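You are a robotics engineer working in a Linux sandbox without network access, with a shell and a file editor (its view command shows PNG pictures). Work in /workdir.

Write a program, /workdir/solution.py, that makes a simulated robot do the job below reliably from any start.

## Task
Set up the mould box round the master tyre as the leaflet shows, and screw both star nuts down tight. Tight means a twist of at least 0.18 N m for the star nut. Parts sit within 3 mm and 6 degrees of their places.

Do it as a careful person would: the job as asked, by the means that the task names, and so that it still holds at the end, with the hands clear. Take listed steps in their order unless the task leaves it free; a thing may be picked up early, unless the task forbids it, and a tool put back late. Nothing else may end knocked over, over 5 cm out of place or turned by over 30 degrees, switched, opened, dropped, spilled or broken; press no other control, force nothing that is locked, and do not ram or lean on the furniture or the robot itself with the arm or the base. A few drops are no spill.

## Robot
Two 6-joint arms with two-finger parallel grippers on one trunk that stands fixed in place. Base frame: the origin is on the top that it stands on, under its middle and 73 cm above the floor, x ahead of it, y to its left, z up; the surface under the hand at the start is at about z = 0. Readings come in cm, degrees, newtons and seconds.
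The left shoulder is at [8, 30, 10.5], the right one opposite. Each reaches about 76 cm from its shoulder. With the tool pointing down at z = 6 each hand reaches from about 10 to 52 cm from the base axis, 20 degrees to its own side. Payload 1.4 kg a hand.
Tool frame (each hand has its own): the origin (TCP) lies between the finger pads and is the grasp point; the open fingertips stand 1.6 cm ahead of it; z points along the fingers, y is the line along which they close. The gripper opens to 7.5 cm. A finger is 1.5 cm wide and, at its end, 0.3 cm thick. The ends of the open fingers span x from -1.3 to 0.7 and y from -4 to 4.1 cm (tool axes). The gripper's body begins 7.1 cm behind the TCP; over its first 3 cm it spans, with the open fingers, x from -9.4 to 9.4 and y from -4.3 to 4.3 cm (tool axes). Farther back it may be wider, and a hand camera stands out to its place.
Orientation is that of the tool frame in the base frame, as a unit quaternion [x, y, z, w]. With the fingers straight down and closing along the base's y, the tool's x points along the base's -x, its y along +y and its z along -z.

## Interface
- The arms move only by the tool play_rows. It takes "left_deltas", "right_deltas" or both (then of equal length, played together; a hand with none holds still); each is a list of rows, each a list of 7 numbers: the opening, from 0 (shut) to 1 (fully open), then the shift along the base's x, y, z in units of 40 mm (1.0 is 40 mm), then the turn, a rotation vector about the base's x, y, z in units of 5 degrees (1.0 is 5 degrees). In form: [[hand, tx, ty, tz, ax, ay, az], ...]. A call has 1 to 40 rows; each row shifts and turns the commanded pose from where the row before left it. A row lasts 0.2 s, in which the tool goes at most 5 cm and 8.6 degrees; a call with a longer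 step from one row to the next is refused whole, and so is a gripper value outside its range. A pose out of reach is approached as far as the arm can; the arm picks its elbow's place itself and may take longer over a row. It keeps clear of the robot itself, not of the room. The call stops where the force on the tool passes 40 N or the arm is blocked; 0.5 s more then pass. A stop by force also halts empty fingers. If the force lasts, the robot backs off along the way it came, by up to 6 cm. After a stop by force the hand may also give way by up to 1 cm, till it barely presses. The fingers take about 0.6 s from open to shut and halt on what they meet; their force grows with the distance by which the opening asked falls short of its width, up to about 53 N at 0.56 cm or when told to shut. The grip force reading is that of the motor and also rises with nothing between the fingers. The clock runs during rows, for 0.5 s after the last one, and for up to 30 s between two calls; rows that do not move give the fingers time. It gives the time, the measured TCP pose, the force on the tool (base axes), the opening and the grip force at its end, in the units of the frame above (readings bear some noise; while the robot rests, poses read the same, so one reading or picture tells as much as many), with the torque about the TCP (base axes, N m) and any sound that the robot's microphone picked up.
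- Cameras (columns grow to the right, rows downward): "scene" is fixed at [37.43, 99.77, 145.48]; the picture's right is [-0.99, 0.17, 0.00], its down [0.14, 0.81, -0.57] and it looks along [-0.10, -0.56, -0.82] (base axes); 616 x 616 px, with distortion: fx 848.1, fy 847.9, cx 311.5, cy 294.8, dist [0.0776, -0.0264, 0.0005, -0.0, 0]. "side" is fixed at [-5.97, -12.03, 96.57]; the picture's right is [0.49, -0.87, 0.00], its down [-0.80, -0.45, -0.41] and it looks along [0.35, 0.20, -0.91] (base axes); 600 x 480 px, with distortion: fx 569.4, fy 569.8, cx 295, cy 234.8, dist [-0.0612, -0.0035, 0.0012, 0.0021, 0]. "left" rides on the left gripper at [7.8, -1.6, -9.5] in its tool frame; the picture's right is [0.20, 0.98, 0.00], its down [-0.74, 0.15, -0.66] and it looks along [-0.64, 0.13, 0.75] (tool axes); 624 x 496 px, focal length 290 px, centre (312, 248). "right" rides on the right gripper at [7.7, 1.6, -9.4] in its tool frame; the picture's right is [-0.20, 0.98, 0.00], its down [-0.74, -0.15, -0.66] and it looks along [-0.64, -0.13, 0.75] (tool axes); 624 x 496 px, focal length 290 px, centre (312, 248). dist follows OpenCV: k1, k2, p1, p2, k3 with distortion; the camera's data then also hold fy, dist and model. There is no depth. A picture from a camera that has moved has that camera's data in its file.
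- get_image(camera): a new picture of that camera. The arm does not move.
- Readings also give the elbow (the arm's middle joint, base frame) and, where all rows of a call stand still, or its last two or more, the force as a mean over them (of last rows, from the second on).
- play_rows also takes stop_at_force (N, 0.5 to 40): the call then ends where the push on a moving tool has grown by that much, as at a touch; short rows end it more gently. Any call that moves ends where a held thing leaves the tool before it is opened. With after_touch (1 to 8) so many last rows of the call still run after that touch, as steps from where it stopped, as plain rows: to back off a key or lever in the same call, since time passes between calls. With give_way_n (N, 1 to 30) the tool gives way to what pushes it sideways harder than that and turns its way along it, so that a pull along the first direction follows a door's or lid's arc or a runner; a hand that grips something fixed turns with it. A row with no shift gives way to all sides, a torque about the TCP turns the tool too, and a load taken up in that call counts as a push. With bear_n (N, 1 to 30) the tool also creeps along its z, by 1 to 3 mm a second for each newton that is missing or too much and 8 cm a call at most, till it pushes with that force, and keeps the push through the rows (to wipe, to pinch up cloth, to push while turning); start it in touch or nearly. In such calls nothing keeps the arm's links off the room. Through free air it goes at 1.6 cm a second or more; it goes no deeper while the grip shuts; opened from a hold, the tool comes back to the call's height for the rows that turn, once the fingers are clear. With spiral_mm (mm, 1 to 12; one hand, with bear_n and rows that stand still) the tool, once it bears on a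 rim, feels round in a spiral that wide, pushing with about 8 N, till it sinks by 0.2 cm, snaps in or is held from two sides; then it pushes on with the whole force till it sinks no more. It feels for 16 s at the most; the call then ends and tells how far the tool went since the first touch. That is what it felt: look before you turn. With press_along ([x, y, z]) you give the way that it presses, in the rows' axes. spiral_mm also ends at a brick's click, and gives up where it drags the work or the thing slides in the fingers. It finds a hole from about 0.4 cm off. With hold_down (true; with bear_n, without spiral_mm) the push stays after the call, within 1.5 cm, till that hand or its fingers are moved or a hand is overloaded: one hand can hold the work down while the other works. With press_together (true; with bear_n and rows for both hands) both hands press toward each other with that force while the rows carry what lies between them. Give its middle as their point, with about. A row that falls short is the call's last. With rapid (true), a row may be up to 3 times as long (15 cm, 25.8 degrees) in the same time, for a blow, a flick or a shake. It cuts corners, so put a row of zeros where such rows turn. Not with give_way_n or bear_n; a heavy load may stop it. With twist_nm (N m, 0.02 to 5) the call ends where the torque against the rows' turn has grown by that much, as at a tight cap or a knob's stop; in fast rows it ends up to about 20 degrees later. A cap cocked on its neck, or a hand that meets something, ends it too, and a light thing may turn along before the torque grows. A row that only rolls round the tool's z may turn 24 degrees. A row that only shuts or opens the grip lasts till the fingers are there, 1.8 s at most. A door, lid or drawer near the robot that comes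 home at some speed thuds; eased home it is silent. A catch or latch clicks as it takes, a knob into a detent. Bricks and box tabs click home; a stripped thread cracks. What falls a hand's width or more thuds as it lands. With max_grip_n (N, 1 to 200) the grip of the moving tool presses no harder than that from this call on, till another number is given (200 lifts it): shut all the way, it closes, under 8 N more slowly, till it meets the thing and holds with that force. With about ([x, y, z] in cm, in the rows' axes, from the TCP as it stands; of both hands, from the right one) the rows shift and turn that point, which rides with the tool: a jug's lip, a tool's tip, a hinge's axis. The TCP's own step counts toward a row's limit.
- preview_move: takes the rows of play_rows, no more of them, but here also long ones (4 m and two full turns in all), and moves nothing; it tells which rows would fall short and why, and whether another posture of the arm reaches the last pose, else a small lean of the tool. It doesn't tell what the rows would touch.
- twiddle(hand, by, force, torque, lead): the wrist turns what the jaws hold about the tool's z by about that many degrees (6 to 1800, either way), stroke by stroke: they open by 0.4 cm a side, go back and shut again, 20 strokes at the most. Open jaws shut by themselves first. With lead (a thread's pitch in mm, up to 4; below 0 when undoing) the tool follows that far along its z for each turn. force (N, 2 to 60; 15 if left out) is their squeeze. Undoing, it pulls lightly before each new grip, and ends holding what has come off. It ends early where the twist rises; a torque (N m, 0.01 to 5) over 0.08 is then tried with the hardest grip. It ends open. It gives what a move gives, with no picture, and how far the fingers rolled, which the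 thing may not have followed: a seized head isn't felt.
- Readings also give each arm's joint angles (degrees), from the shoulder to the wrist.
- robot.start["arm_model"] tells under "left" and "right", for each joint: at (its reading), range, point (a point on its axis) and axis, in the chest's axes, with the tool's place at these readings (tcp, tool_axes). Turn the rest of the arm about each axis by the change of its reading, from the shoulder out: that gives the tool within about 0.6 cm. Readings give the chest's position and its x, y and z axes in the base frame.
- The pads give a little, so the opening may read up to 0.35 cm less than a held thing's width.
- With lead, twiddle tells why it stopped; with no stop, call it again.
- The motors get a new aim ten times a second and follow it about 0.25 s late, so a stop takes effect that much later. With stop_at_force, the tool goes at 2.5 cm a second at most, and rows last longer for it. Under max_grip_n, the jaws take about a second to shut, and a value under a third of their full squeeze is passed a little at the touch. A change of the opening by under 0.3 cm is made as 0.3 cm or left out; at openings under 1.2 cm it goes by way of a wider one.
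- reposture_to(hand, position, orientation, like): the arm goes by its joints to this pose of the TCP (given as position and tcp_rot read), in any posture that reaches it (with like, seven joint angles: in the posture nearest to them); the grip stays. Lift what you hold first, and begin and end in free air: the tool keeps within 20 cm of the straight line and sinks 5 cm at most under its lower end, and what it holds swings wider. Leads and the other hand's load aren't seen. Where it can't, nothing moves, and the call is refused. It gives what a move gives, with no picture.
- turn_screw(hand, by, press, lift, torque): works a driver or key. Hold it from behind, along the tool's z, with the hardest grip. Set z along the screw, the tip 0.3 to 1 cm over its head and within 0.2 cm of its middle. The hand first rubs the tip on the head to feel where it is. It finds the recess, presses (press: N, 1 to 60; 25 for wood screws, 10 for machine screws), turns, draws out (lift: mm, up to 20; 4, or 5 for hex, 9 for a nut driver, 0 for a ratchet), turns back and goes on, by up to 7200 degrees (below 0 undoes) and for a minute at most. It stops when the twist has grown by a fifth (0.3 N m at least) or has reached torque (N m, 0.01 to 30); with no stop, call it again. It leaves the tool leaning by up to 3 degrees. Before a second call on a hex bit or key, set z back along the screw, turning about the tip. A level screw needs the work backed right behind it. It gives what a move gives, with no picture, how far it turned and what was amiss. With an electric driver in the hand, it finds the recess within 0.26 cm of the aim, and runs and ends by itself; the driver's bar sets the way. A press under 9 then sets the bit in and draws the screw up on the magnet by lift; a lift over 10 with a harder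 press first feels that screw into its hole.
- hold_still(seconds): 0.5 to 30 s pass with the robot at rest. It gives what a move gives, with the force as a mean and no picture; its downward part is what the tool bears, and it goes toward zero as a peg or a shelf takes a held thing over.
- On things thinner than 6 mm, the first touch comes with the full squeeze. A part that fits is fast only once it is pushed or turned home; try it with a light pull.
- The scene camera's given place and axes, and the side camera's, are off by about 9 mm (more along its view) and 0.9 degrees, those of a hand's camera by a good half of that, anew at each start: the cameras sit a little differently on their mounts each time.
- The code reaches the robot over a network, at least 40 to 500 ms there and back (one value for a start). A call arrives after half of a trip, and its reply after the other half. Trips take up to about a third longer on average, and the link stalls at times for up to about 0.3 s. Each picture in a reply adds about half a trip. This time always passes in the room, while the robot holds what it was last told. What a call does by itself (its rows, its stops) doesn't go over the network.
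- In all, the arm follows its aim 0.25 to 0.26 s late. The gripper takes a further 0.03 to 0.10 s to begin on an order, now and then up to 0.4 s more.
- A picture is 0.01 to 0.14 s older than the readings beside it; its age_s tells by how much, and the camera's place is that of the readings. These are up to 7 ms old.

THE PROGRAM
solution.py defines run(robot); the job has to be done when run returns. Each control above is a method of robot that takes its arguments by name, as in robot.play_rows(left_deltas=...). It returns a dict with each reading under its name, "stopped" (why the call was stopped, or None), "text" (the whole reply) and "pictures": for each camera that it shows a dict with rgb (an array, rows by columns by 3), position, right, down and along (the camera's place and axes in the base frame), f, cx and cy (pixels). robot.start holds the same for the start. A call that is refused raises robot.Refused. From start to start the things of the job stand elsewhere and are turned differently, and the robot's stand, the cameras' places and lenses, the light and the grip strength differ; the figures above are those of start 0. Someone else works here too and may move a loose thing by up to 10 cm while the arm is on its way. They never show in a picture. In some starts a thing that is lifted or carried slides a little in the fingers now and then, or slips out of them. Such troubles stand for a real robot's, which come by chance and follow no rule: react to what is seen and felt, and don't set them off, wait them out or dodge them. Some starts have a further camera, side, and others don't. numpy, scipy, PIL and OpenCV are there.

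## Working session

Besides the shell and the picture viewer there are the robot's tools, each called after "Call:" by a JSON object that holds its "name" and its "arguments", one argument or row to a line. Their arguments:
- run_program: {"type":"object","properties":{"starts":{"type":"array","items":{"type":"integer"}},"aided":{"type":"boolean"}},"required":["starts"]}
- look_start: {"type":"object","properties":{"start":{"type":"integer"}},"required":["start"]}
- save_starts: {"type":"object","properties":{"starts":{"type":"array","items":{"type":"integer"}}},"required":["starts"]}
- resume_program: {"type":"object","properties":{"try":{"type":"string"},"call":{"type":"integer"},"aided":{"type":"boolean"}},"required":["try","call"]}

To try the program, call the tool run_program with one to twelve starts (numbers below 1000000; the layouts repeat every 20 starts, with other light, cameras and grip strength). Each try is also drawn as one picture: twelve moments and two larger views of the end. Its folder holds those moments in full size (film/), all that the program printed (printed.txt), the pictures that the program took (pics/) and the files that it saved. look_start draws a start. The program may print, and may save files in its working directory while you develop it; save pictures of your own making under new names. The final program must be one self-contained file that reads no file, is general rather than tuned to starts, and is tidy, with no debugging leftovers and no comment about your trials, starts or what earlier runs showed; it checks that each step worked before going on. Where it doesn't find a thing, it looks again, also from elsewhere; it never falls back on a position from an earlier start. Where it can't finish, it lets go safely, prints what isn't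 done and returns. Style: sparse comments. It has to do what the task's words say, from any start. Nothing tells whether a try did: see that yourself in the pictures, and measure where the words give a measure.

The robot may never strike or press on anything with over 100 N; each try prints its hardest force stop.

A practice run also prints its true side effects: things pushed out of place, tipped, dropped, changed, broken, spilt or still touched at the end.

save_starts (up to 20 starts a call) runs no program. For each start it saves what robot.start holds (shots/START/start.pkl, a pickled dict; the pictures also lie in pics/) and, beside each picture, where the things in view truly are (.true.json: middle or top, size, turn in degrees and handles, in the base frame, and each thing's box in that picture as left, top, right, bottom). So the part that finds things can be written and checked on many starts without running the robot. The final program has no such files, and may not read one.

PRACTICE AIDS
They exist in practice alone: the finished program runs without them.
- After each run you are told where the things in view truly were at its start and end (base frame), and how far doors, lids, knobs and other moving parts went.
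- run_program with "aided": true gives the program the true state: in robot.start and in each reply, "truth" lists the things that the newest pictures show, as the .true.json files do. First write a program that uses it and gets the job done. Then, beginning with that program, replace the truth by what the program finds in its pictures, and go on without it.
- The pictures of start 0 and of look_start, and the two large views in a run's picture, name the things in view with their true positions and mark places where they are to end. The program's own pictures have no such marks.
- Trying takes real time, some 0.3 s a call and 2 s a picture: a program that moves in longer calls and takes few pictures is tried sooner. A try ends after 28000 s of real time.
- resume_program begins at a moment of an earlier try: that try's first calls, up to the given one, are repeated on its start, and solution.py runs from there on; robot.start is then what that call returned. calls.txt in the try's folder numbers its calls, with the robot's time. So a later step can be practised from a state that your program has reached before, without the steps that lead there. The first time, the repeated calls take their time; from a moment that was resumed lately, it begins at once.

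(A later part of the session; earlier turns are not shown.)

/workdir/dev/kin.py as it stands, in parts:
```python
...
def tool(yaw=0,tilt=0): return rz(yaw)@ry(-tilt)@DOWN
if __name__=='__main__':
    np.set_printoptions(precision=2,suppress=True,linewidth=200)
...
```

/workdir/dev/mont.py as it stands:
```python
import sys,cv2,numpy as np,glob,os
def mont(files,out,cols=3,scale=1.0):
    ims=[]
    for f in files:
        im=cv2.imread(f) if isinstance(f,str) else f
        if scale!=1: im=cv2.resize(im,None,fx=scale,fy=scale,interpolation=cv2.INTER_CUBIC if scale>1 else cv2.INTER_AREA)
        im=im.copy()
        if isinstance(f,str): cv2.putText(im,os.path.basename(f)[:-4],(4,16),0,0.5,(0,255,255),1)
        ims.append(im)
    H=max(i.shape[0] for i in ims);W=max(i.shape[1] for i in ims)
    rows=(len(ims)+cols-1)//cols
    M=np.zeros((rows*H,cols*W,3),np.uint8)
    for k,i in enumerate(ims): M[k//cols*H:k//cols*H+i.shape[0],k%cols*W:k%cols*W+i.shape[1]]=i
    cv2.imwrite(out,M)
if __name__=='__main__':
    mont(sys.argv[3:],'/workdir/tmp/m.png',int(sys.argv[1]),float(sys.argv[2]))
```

View /workdir/tmp/m.png

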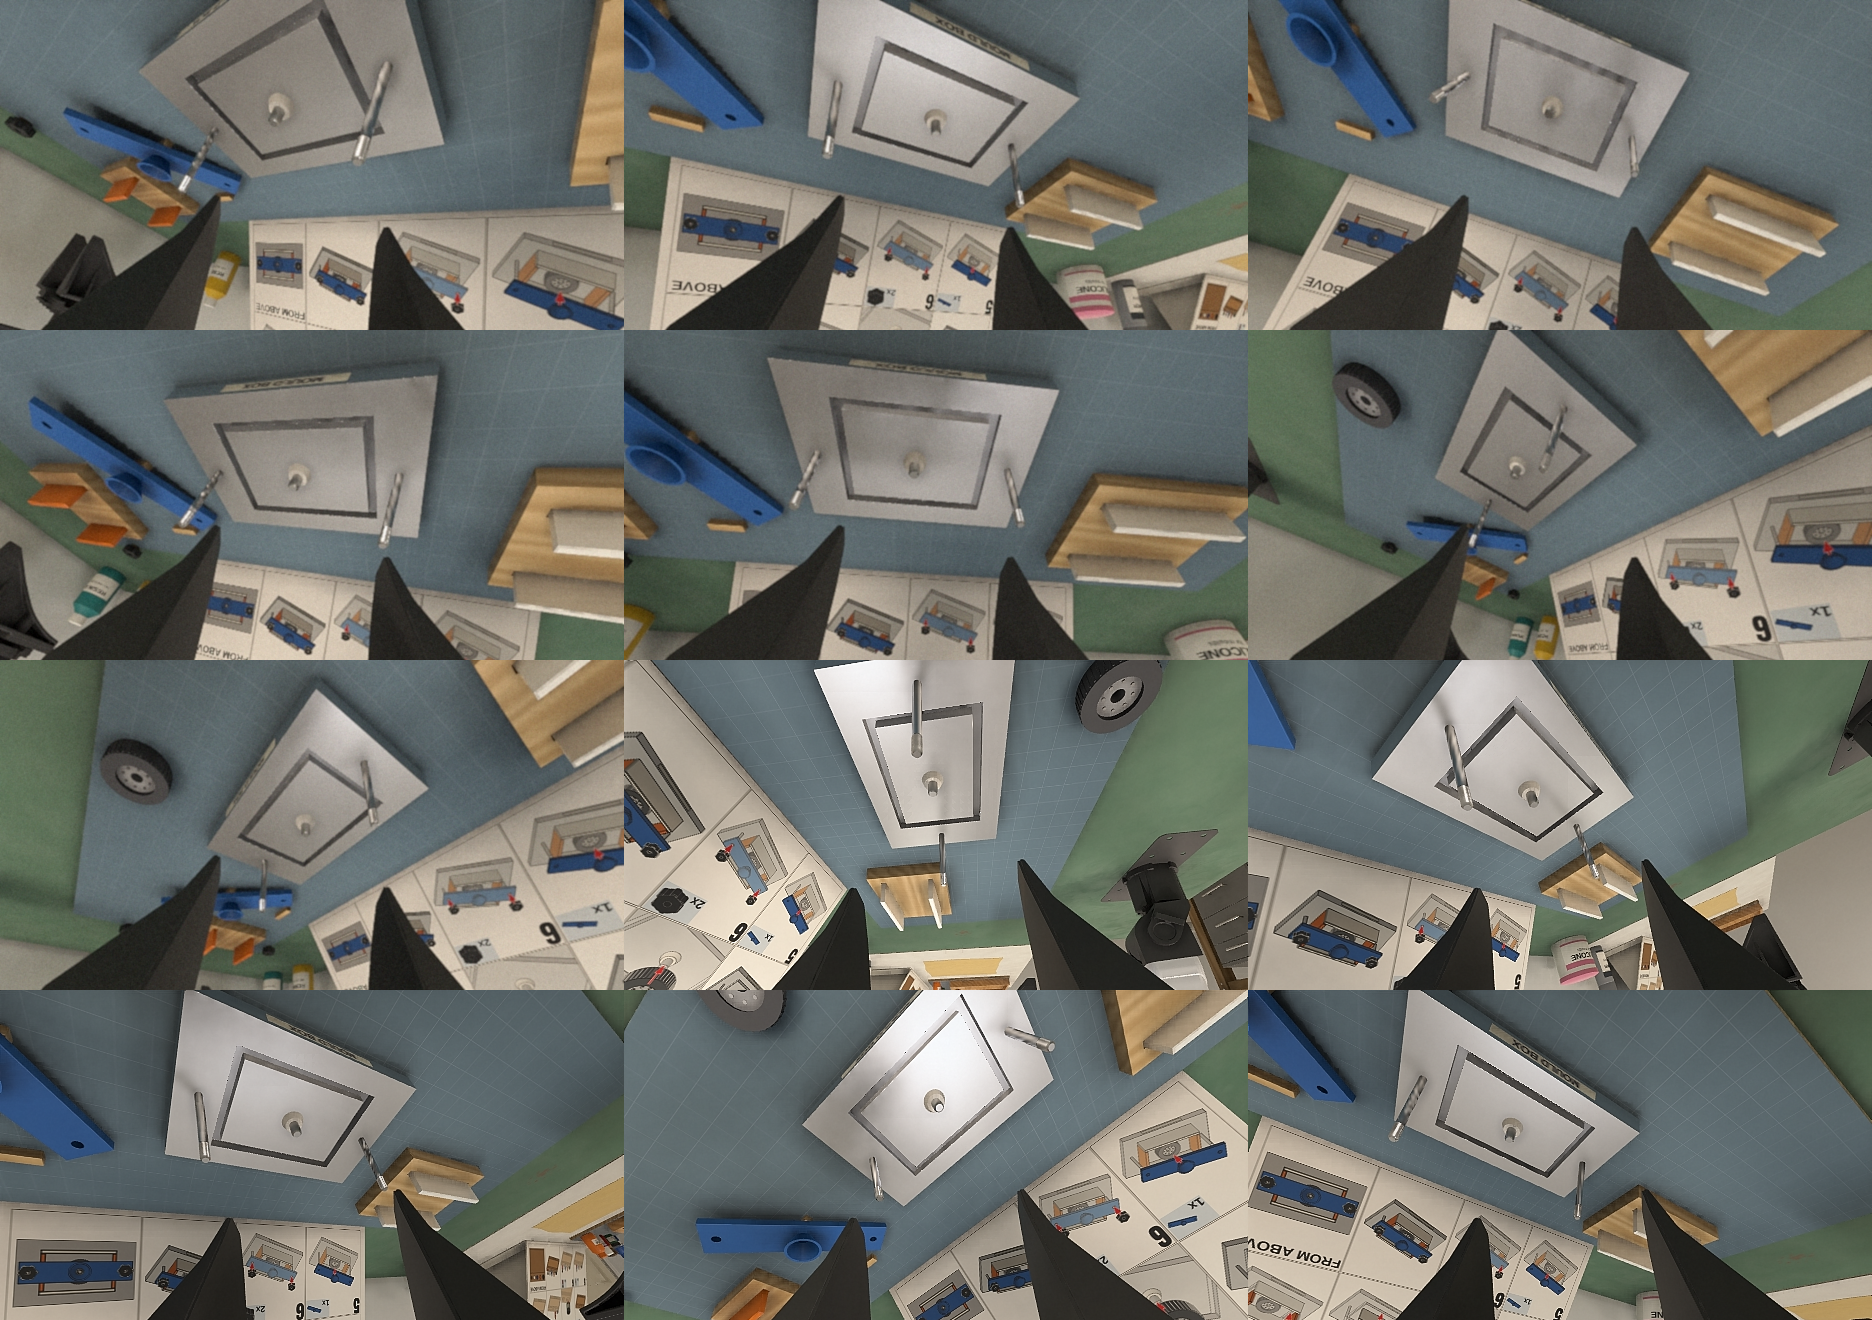

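```bash
cd /workdir; python3 - <<'E'
import sys; sys.path.insert(0,'dev')
import pickle,cv2,numpy as np
from mont import mont
D=pickle.load(open('runs/005_start25/log.pkl','rb'))
L=[e for e in D['log'] if e['tag']=='cal']
def z(i,x,y,w=200,h=160,k=4,flip=False):
    a=cv2.resize(L[i]['rgb'][y:y+h,x:x+w,::-1],None,fx=k,fy=k,interpolation=cv2.INTER_CUBIC)
    return a[::-1,::-1] if flip else a
F=[e for e in D['log'] if e['tag']=='finger' and e['h']=='right']
mont([z(36,0,190,flip=True),z(32,0,130,flip=True),z(28,210,20),z(32,160,20)],'tmp/m.png',2,1)
mont([F[i]['rgb'][:,:,::-1] for i in (0,2,5)],'tmp/m2.png',3,1)
E
```

```text
(no output)
```

View /workdir/tmp/m.png

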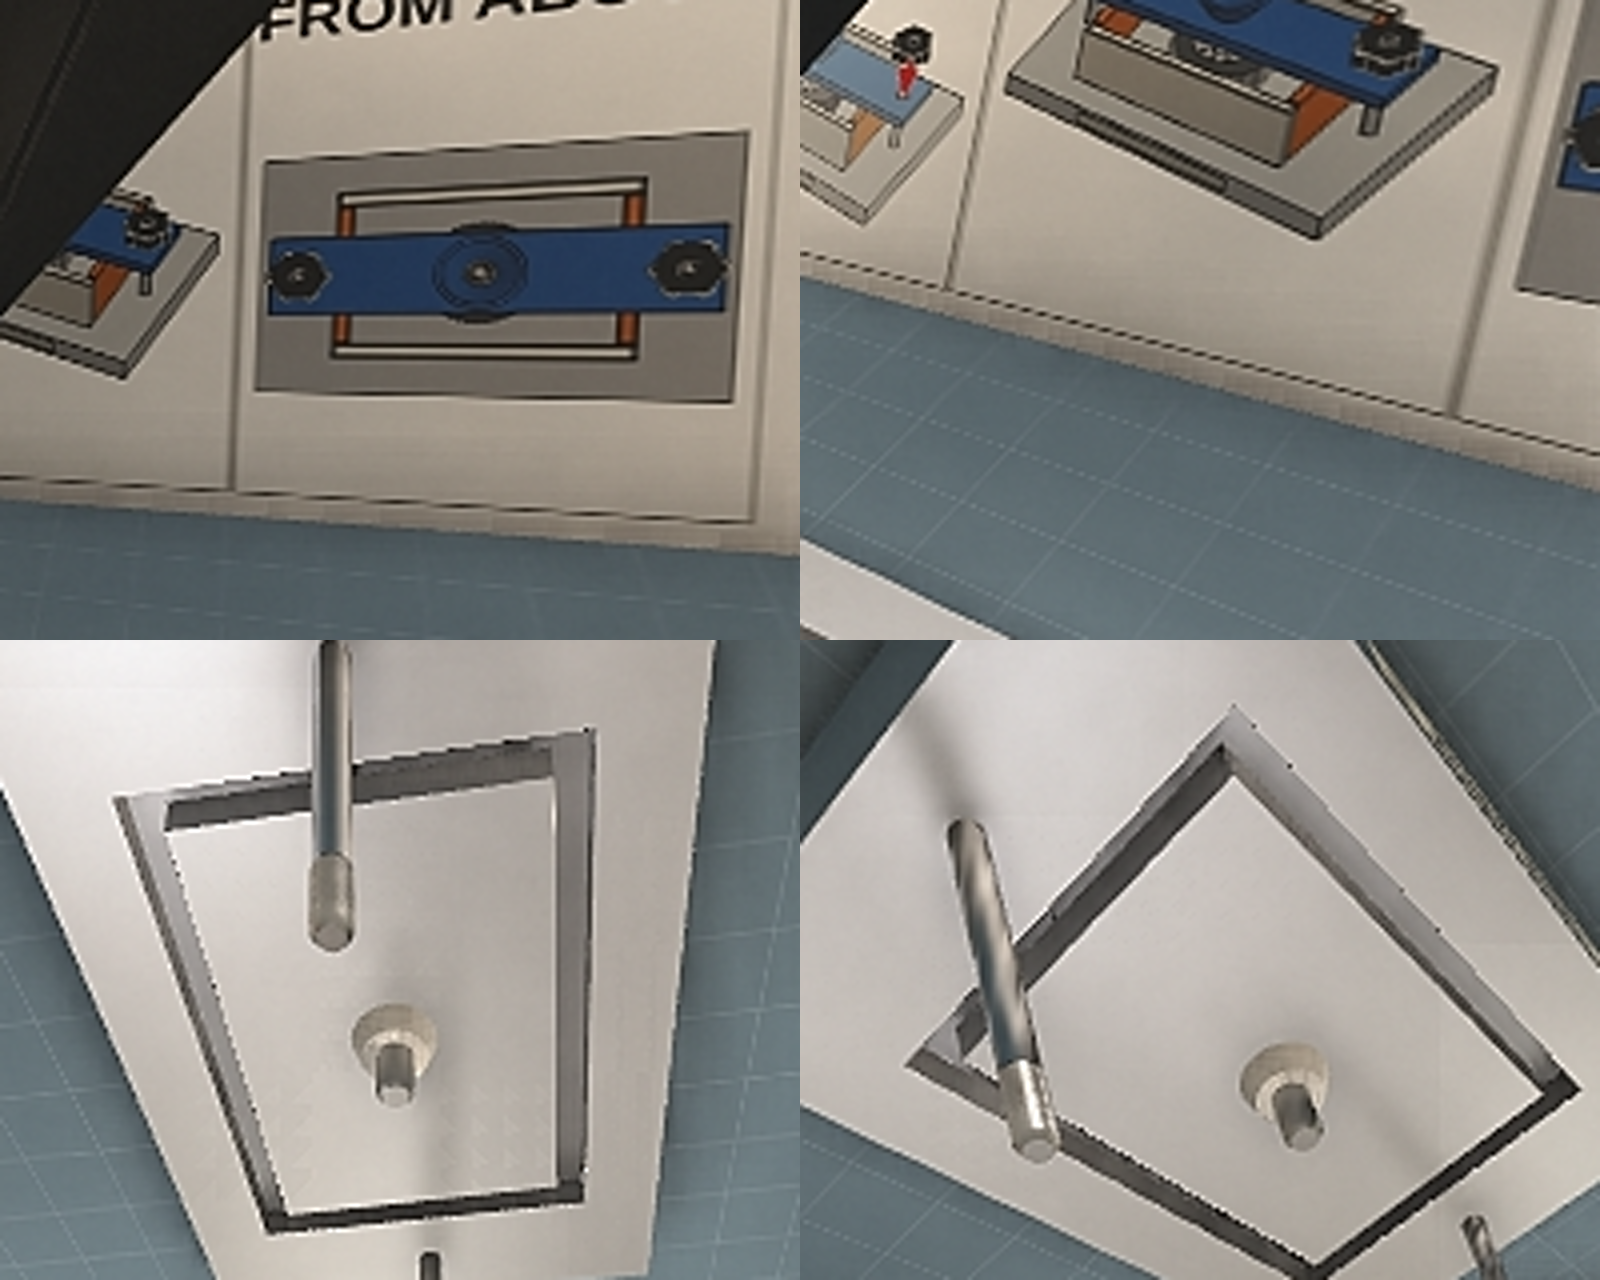

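View /workdir/tmp/m2.png

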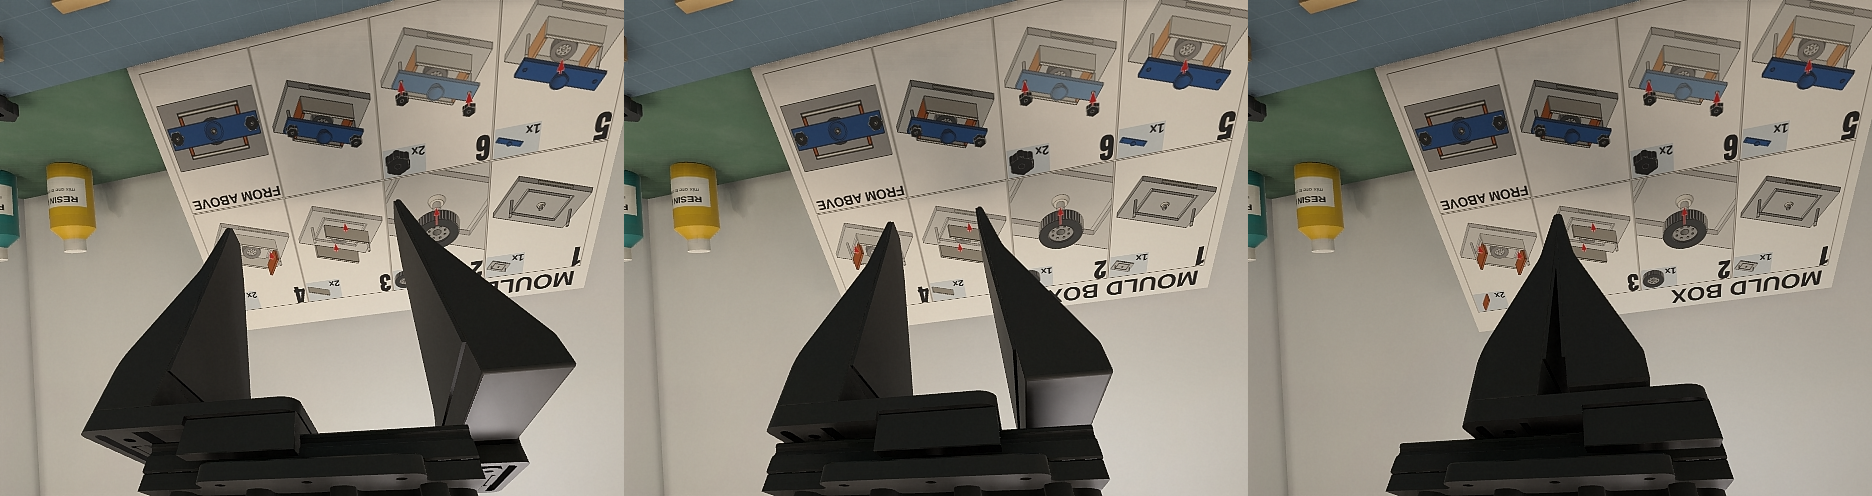

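```bash
cd /workdir; cat > dev/ed.py <<'E'
import numpy as np, cv2
from scipy.spatial.transform import Rotation as Rot
from scipy.optimize import least_squares
np.set_printoptions(precision=2,suppress=True,linewidth=200)
F,CX,CY=290.4,311.5,247.5
def T_(R,p):
    T=np.eye(4);T[:3,:3]=R;T[:3,3]=p;return T
def camT(e):
    R=np.array([e['right'],e['down'],e['along']]).T
    u,_,v=np.linalg.svd(R); return T_(u@v,e['position'])
def ex(x): return T_(Rot.from_rotvec(x[3:]).as_matrix(),x[:3])
def lg(T): return np.r_[T[:3,3],Rot.from_matrix(T[:3,:3]).as_rotvec()]
def proj(T,P):
    Q=(P-T[:3,3])@T[:3,:3]
    return Q[:,:2]/np.maximum(Q[:,2:],0.5)*F+[CX,CY]
def seg(a,b,step=0.3,trim=0.2):
    a=np.array(a,float);b=np.array(b,float);L=np.linalg.norm(b-a);t=(b-a)/L
    s=np.linspace(trim,L-trim,max(2,int(L/step)))
    return np.c_[a+s[:,None]*t,np.tile(t,(len(s),1))]
def rect(hx,hy,z,c=(0,0),**k):
    p=[(c[0]+i*hx,c[1]+j*hy,z) for i,j in((-1,-1),(1,-1),(1,1),(-1,1))]
    return np.vstack([seg(p[i],p[(i+1)%4],**k) for i in range(4)])
def normals(T,E):
    u=proj(T,E[:,:3]);t=proj(T,E[:,:3]+0.01*E[:,3:6])-u;t/=np.linalg.norm(t,axis=1)[:,None]+1e-12
    return u,np.c_[t[:,1],-t[:,0]],t
def search(img,u,n,t,L,sig=None):
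    s=np.arange(-L-1,L+1.01,0.5)
    g=0
    for k in(-1.5,0,1.5):
        P=(u[:,None]+s[None,:,None]*n[:,None]+k*t[:,None]).astype(np.float32)
        g=g+cv2.remap(img,P[...,0],P[...,1],cv2.INTER_LINEAR,borderMode=cv2.BORDER_REPLICATE)/3
    d=np.linalg.norm(g[:,2:]-g[:,:-2],axis=2);s=s[1:-1]
    pk=(d[:,1:-1]>=d[:,2:])&(d[:,1:-1]>d[:,:-2])
    sc=pk*d[:,1:-1]*np.exp(-0.5*(s[1:-1]/(sig or L*0.7))**2)
    i=sc.argmax(1)+1;r=np.arange(len(u))
    a,b,c=d[r,i-1],d[r,i],d[r,i+1]
    off=s[i]+0.25*(a-c)/np.minimum(a-2*b+c,-1e-6)
    ok=(sc.max(1)>0)&(u[:,0]>3)&(u[:,0]<620)&(u[:,1]>3)&(u[:,1]<492)
    return off,b*ok
def prep(rgb): return cv2.GaussianBlur(rgb.astype(np.float32),(0,0),0.7)
def fit(img,T,Ef,Ls=(8,5,3,2,2),thr=8):
    for L in Ls:
        E=Ef(T);u,n,t=normals(T,E);off,st=search(img,u,n,t,L);ok=st>thr
        E,u,n,off=E[ok],u[ok],n[ok],off[ok];m=u+n*off[:,None]
        r=least_squares(lambda x:((proj(T@ex(x),E[:,:3])-m)*n).sum(1),np.zeros(6),loss='cauchy',f_scale=L/6,max_nfev=12)
        T=T@ex(r.x)
    return T,r.fun
def draw(rgb,T,E,k=2,col=(0,0,255),im=None):
    if im is None: im=cv2.resize(rgb[:,:,::-1],None,fx=k,fy=k,interpolation=cv2.INTER_CUBIC)
    for p in (proj(T,E[:,:3])+0.5)*k-0.5:
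        if abs(p).max()<5000: cv2.circle(im,(int(round(p[0])),int(round(p[1]))),0,col,-1)
    return im
E
cat > dev/a1.py <<'E'
from ed import *
import pickle,sys
from mont import mont
out={}
for name in ('005_start3','005_start25'):
  D=pickle.load(open(f'/workdir/runs/{name}/log.pkl','rb'));c=D['c']
  def Ef(T): return rect(5.8,8.8,2.4,c)
  ims=[]
  for h in('left','right'):
    L=[e for e in D['log'] if e['tag'] in('cal','fine') and e['h']==h]
    for k,e in enumerate(L):
        img=prep(e['rgb']);T0=camT(e)
        g=img.mean(2);gx=cv2.GaussianBlur(cv2.Sobel(g,cv2.CV_32F,1,0),(0,0),3);gy=cv2.GaussianBlur(cv2.Sobel(g,cv2.CV_32F,0,1),(0,0),3)
        best=(-1e9,)
        E=Ef(T0)[::2]
        for a in np.arange(-7,7.1,1):
          for b in np.arange(-7,7.1,1):
            for cc in(-4,0,4):
              T=T0@ex(np.r_[0,0,0,np.radians([a,b,cc])]);u,n,t=normals(T,E)
              ok=(u[:,0]>0)&(u[:,0]<623)&(u[:,1]>0)&(u[:,1]<495);i=u[ok].round().astype(int)
              s=np.clip(gx[i[:,1],i[:,0]]*n[ok,0]+gy[i[:,1],i[:,0]]*n[ok,1],-30,30).sum()
              if s>best[0]:best=(s,T)
        T,r=fit(img,best[1],Ef,(12,8,5,3,2,2),15)
        e['T']=T
        if k<26 and k%3==0: print(h,k,lg(np.linalg.inv(T0)@T)*[1,1,1,57.3,57.3,57.3],len(r),np.median(abs(r)).round(2))
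        if k in(0,5,9): ims.append(draw(e['rgb'],T,np.vstack([Ef(T),rect(4.05,5.65,2.4,c),rect(3.35,4.95,2.4,c),seg(c+[0,7.2,2.4],c+[0,7.2,8.8]),seg(c+[0,-7.2,2.4],c+[0,-7.2,8.8])]),2)[:500,250:950])
  pickle.dump(D,open(f'/workdir/tmp/{name}.pkl','wb'))
mont(ims,'/workdir/tmp/m.png',3,1)
E
cd dev; time python3 a1.py
```

```text
left 0 [ 0.89 -0.15  1.17  1.71  1.99  2.05] 105 0.03
left 3 [ 0.38 -0.1   0.67  3.2  -0.12  0.07] 141 0.02
left 6 [ 0.55  3.2  -1.51  1.78  0.93  2.33] 144 0.07
left 9 [-8.79  3.07  5.29  7.95 18.91 10.14] 101 0.03
left 12 [ 0.74 -0.24  0.7   3.12 -0.47  0.81] 190 0.03
left 15 [-1.32  0.4  -0.   -0.77  4.42  3.61] 96 0.05
left 18 [ 12.91   3.72  13.84  20.33 -28.31 -10.38] 104 0.09
left 21 [-5.76  1.69  3.64  3.67 13.15  8.52] 117 0.04
left 24 [0.89 0.11 1.01 2.29 1.34 1.87] 140 0.04
right 0 [-0.15 -1.2  -1.28  1.03  1.42  0.07] 189 0.06
right 3 [ 0.13 -0.79  0.27 -1.96  1.34 -0.44] 171 0.06
right 6 [-0.08 -0.75  0.18 -2.08  1.2  -1.42] 155 0.04
right 9 [-0.33 -0.84  0.09 -2.07  0.86 -2.16] 137 0.05
right 12 [-0.25 -0.8   0.01 -2.11  1.1  -1.74] 139 0.03
right 15 [-0.63 -0.98 -0.62 -0.33  3.01  0.41] 192 0.03
right 18 [-0.37 -1.17 -0.48 -0.49  2.54  0.25] 189 0.06
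right 21 [-0.39 -0.99 -0.97  1.09  1.74  0.22] 191 0.04
right 24 [-0.08 -1.04 -1.24  1.15  1.29  0.19] 184 0.05
left 0 [ 0.82 -0.32 -0.21  2.97  2.16 -3.19] 114 0.07
left 3 [ 0.3  -0.78 -0.37  1.09  0.4  -5.  ] 130 0.03
left 6 [ 1.1  -0.47 -0.03  3.75  1.43 -2.33] 162 0.06
left 9 [ 0.88 -0.29 -0.11  3.46  1.4  -3.22] 175 0.07
left 12 [ 0.79  0.09  0.2   3.55  2.46 -2.08] 168 0.08
left 15 [ 0.76 -0.21 -0.25  2.71  1.19 -4.22] 159 0.06
left 18 [ 0.85  0.02  0.61  3.26  2.68 -0.39] 144 0.05
left 21 [ 1.01  0.05  0.09  3.62  1.86 -2.67] 136 0.05
left 24 [ 0.78 -0.67 -0.19  3.26  0.98 -3.13] 155 0.09
right 0 [ 0.37 -0.63  0.41 -1.23  0.24  0.17] 179 0.06
right 3 [-0.04 -0.47 -0.37 -0.12  0.96  0.2 ] 189 0.07
right 6 [ 0.04 -0.64 -0.   -1.06  0.62 -0.15] 173 0.05
right 9 [ 0.01 -0.56 -0.35  0.61  0.6   0.33] 177 0.02
right 12 [ 0.03 -0.68 -0.28  0.85  0.22 -0.02] 190 0.05
right 15 [ 0.21 -0.73 -0.43  0.99  0.06  0.01] 184 0.06
right 18 [ 0.47 -0.75 -0.02  0.21  0.68  0.37] 184 0.05
right 21 [ 0.01 -0.58 -0.16  0.69  0.5   0.41] 178 0.03
right 24 [ 0.27 -0.79  0.24 -0.87  0.74  0.11] 143 0.04
real	0m17.092s
user	0m16.554s
sys	0m0.569s
```

View /workdir/tmp/m.png

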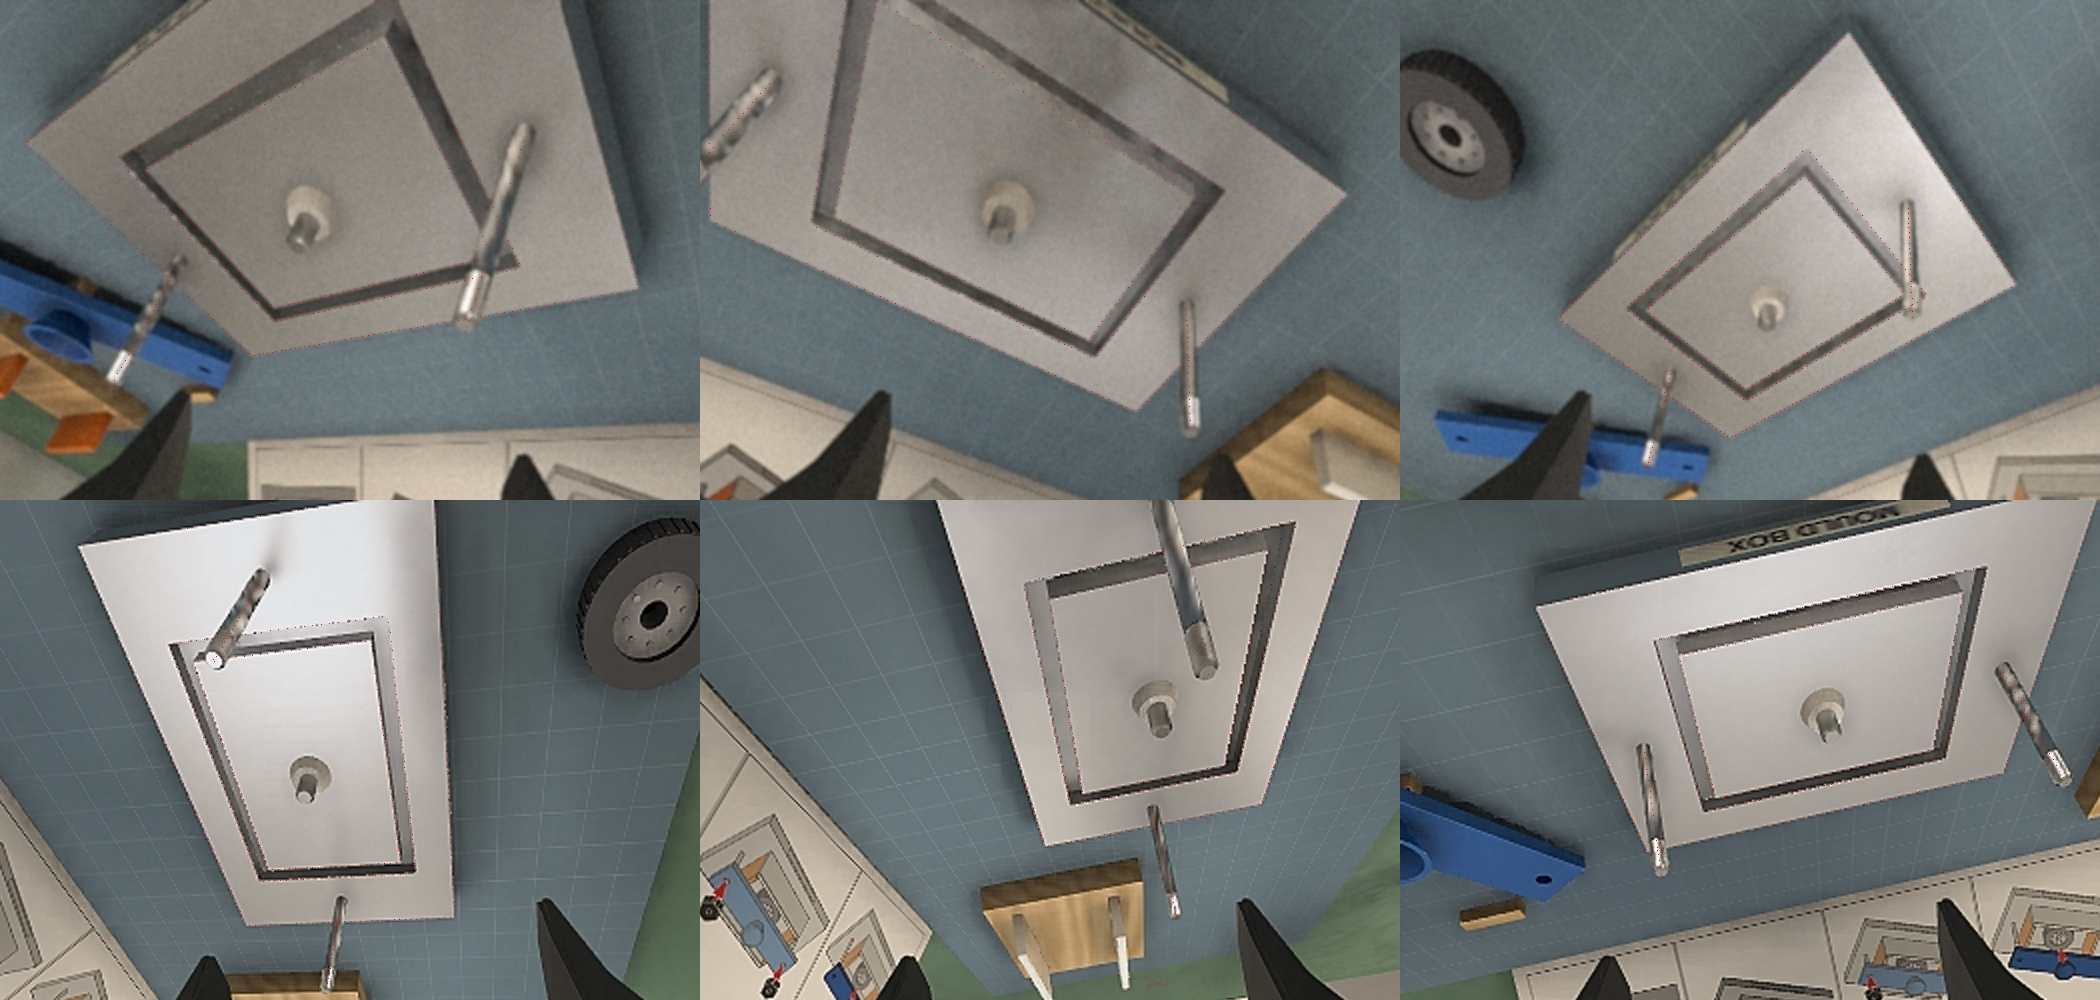

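```bash
cd /workdir/dev; cat > a2.py <<'E'
from ed import *
import pickle
def ortho(views,o,ax,ay,W,H,res,mode='median'):
    X,Y=np.meshgrid((np.arange(W)-(W-1)/2)*res,(np.arange(H)-(H-1)/2)*res)
    P=(np.array(o)+X[...,None]*np.array(ax)+Y[...,None]*np.array(ay)).reshape(-1,3)
    S=[]
    for e in views:
        u=proj(e['T'],P).reshape(H,W,2).astype(np.float32)
        im=cv2.remap(e['rgb'],u[...,0],u[...,1],cv2.INTER_CUBIC).astype(np.float16)
        d=np.linalg.norm(P-e['T'][:3,3],axis=1).reshape(H,W)
        bad=(u[...,0]<1)|(u[...,0]>622)|(u[...,1]<1)|(u[...,1]>260)|(d>48)
        im[bad]=np.nan;S.append(im)
    import warnings; warnings.simplefilter('ignore')
    return np.nan_to_num(np.nanmean(np.array(S),0,dtype=np.float32))[...,::-1]
if __name__=='__main__':
  D=pickle.load(open('/workdir/tmp/005_start25.pkl','rb'));c=D['c']
  V=[e for e in D['log'] if e['tag']=='cal']
  for e in V:
    img=prep(e['rgb'])
    e['T'],r=fit(img,e['T'],lambda T:np.vstack([rect(5.8,8.8,2.4,c)]),(2,2),10)
  im=ortho(V,c+[0,0,0.9],[0,-1,0],[-1,0,0],2000,900,0.04)
  g=im.mean(2); hp=g-cv2.GaussianBlur(g,(0,0),6)
  im=np.clip(im+hp[...,None]*8,0,255).astype(np.uint8)
  for y in range(-38,39,2): cv2.putText(im,str(y),(int(999.5-y/0.04)-8,14),0,0.4,(0,255,255),1); cv2.line(im,(int(1000-y/0.04),16),(int(1000-y/0.04),50),(0,255,255))
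  for x in range(-16,17,2): cv2.putText(im,str(x),(0,int(449.5-x/0.04)+4),0,0.4,(0,255,255),1); cv2.line(im,(24,int(450-x/0.04)),(60,int(450-x/0.04)),(0,255,255))
  cv2.imwrite('/workdir/tmp/m.png',im)
E
python3 a2.py
```

```text
(no output)
```

View /workdir/tmp/m.png

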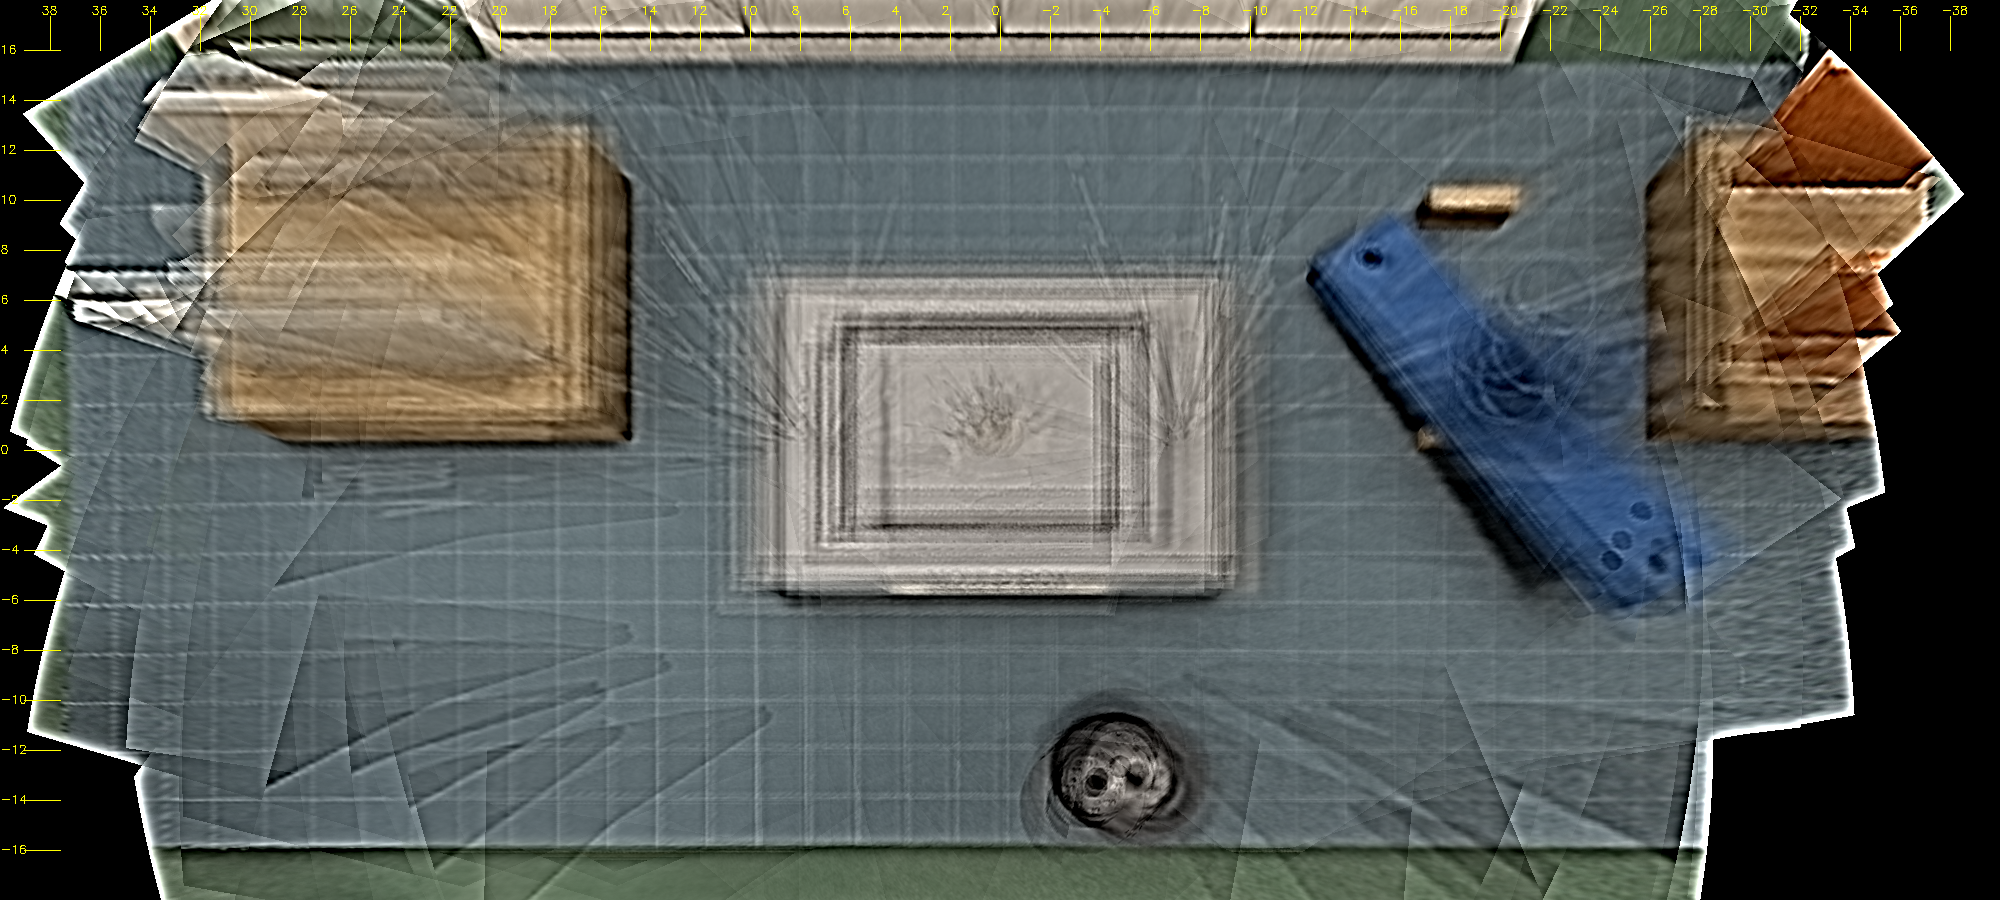

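```bash
cd /workdir/dev; cat > a3.py <<'E'
from ed import *
import pickle,sys
from scipy.sparse import lil_matrix
from mont import mont
G=dict(zp=2.7,gx=4.05,gy=5.65,ix=3.35,iy=4.95,sy=7.2,rs=0.28,rt=0.3,mat=16,lx=5.75,ly=22,lhx=5.3,lhy=7.1,sx=5.75,sy2=-30.5,shx=5.3,shy=4.8,zr=2.7,zw=5.7,wt=0.3,pitch=2.0,gx0=0,gy0=0,rp=0.3)
def cyl(T,c,r,z0,z1,n=10):
    d=np.array(c[:2])-T[:2,3];D=np.linalg.norm(d);d/=D;k=min(r/D,.9);out=[]
    for s in(1,-1):
        p=np.array(c[:2])+r*(s*np.array([-d[1],d[0]])*np.sqrt(1-k*k)-d*k)
        out.append(np.c_[np.tile(p,(n,1)),np.linspace(z0,z1,n),np.tile([0,0,1],(n,1))])
    return np.vstack(out)
def R4(hx,hy,z,c,n):
    p=np.array([(c[0]+i*hx,c[1]+j*hy,z) for i,j in((-1,-1),(1,-1),(1,1),(-1,1))]);s=np.linspace(.06,.94,n)[:,None]
    return np.vstack([np.c_[p[i]+s*(p[(i+1)%4]-p[i]),np.tile((p[(i+1)%4]-p[i])/np.linalg.norm(p[(i+1)%4]-p[i]),(n,1))] for i in range(4)])
def model(g,T,c):
    E=[R4(5.8,8.8,g['zp'],c,25),R4(g['gx'],g['gy'],g['zp'],c,12),R4(g['ix'],g['iy'],g['zp'],c,12)]
    for s in(1,-1): E+=[cyl(T,c+[0,s*g['sy'],0],g['rs'],3.3,7),cyl(T,c+[0,s*g['sy'],0],g['rt'],7.7,8.5,4)]
    E+=[seg(c+[-g['mat'],-30,.9],c+[-g['mat'],30,.9],1.5)]
    E+=[R4(g['lhx'],g['lhy'],g['zr'],c+[g['lx'],g['ly'],0],12),R4(g['shx'],g['shy'],g['zr'],c+[g['sx'],g['sy2'],0],12)]
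    for x in(2.5,9): E+=[R4(g['wt'],5.6,g['zw'],c+[x,22,0],8),R4(g['wt'],3.35,g['zw'],c+[x,-30.5,0],8)]
    return np.vstack(E)
def grid(g,c):
    E=[]
    for i in range(-7,8):
        for j in range(-16,17):
            if (abs(i)<5 and abs(j)<7) or (i>=-1 and abs(j)>5): continue
            E+=[[c[0]+g['gx0']+i*g['pitch'],c[1]+2*j+1,.9,0,1,0],[c[0]+2*i+1,c[1]+g['gy0']+j*g['pitch'],.9,1,0,0]]
    return np.array(E)
def ridge(img,u,n,t,L):
    s=np.arange(-L-2,L+2.01,0.5);g=0
    for k in np.arange(-6,6.1,1):
        P=(u[:,None]+s[None,:,None]*n[:,None]+k*t[:,None]).astype(np.float32)
        g=g+cv2.remap(img,P[...,0],P[...,1],cv2.INTER_LINEAR,borderMode=cv2.BORDER_REPLICATE).mean(2)/13
    d=g[:,4:-4]-0.5*(g[:,8:]+g[:,:-8]);s=s[4:-4];i=d[:,1:-1].argmax(1)+1;r=np.arange(len(u));a,b,c=d[r,i-1],d[r,i],d[r,i+1]
    ok=(u[:,0]>8)&(u[:,0]<615)&(u[:,1]>8)&(u[:,1]<230)&(b>=a)&(b>=c)&(np.ptp(g,axis=1)<15)
    return s[i]+0.25*(a-c)/np.minimum(a-2*b+c,-1e-6),b*ok
if __name__=='__main__':
  V=[]
  for name in('005_start25','005_start3'):
    D=pickle.load(open(f'/workdir/tmp/{name}.pkl','rb'))
    for e in D['log']:
        if e['tag']=='cal' and (e['h']=='right' or name[-1]=='5'):
            e['c']=D['c'];e['img']=prep(e['rgb']);e['T']=T_(np.eye(3),[0,0,0.3])@e['T'];V.append(e)
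  V=V[::2];keys=list(G);x=np.array([G[k] for k in keys],float)
  for L in(4,3,2,1.5):
    g=dict(zip(keys,x));M=[]
    for e in V:
        E=model(g,e['T'],e['c']);u,n,t=normals(e['T'],E);off,st=search(e['img'],u,n,t,L);ok=(st>5)&(u[:,1]<260)
        E=grid(g,e['c']);u2,n2,t2=normals(e['T'],E);off2,st2=ridge(e['img'],u2,n2,t2,L);ok2=st2>1
        M.append((np.r_[ok,ok2],np.r_[u+n*off[:,None],u2+n2*off2[:,None]],np.r_[n,n2]))
    def res1(xg,e,m,d):
        g=dict(zip(keys,xg));T=e['T']@ex(d)
        return ((proj(T,np.r_[model(g,T,e['c']),grid(g,e['c'])][m[0],:3])-m[1][m[0]])*m[2][m[0]]).sum(1)
    Js=[]
    for e,m in zip(V,M):
        r=res1(x,e,m,np.zeros(6))
        Js.append((r,np.array([(res1(x+1e-4*v,e,m,np.zeros(6))-r)/1e-4 for v in np.eye(len(x))]).T,np.array([(res1(x,e,m,1e-5*v)-r)/1e-5 for v in np.eye(6)]).T))
    dx=np.zeros(len(x));dp=np.zeros((len(V),6))
    for it in range(12):
        H=np.eye(len(x))*1e-1;b=np.zeros(len(x));S=[]
        for k,(r,A,B) in enumerate(Js):
            w=1/(1+((r+A@dx+B@dp[k])/(L/6))**2);iB=np.linalg.inv(B.T@(B*w[:,None]));C=A.T@(B*w[:,None])
            H+=A.T@(A*w[:,None])-C@iB@C.T;b+=A.T@(w*r)-C@iB@(B.T@(w*r));S.append((iB,C,B.T@(w*r)))
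        dx=-np.linalg.solve(H,b);dp=np.array([-iB@(bb+C.T@dx) for iB,C,bb in S])
    x+=dx
    for e,d in zip(V,dp): e['T']=e['T']@ex(d)
    print(L,{k:round(float(v),3) for k,v in zip(keys,x)})
  g=dict(zip(keys,x))
  mont([draw(e['rgb'],e['T'],np.r_[model(g,e['T'],e['c']),grid(g,e['c'])],2)[:560] for e in (V[2],V[8],V[20],V[23])],'/workdir/tmp/m.png',2,0.8)
  for e in V: del e['img']
  pickle.dump(V,open('/workdir/tmp/V.pkl','wb'))
E
time python3 a3.py
```

```text
4 {'zp': 2.703, 'gx': 4.029, 'gy': 5.625, 'ix': 3.369, 'iy': 4.963, 'sy': 7.19, 'rs': 0.271, 'rt': 0.279, 'mat': 15.956, 'lx': 5.775, 'ly': 22.026, 'lhx': 5.273, 'lhy': 7.024, 'sx': 5.788, 'sy2': -30.506, 'shx': 5.28, 'shy': 4.367, 'zr': 2.653, 'zw': 5.625, 'wt': 0.311, 'pitch': 2.0, 'gx0': -0.017, 'gy0': -0.027, 'rp': 0.3}
3 {'zp': 2.703, 'gx': 4.029, 'gy': 5.625, 'ix': 3.369, 'iy': 4.963, 'sy': 7.19, 'rs': 0.275, 'rt': 0.286, 'mat': 15.953, 'lx': 5.769, 'ly': 22.016, 'lhx': 5.267, 'lhy': 7.018, 'sx': 5.79, 'sy2': -30.525, 'shx': 5.28, 'shy': 4.357, 'zr': 2.654, 'zw': 5.613, 'wt': 0.316, 'pitch': 2.0, 'gx0': -0.017, 'gy0': -0.029, 'rp': 0.3}
2 {'zp': 2.702, 'gx': 4.028, 'gy': 5.625, 'ix': 3.369, 'iy': 4.963, 'sy': 7.19, 'rs': 0.28, 'rt': 0.292, 'mat': 15.95, 'lx': 5.766, 'ly': 22.007, 'lhx': 5.266, 'lhy': 7.013, 'sx': 5.794, 'sy2': -30.55, 'shx': 5.284, 'shy': 4.372, 'zr': 2.655, 'zw': 5.609, 'wt': 0.317, 'pitch': 2.0, 'gx0': -0.017, 'gy0': -0.029, 'rp': 0.3}
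1.5 {'zp': 2.702, 'gx': 4.027, 'gy': 5.625, 'ix': 3.369, 'iy': 4.963, 'sy': 7.19, 'rs': 0.282, 'rt': 0.295, 'mat': 15.949, 'lx': 5.763, 'ly': 22.002, 'lhx': 5.264, 'lhy': 7.013, 'sx': 5.794, 'sy2': -30.558, 'shx': 5.286, 'shy': 4.376, 'zr': 2.657, 'zw': 5.608, 'wt': 0.317, 'pitch': 2.0, 'gx0': -0.018, 'gy0': -0.03, 'rp': 0.3}
real	0m8.230s
user	0m7.998s
sys	0m0.367s
```

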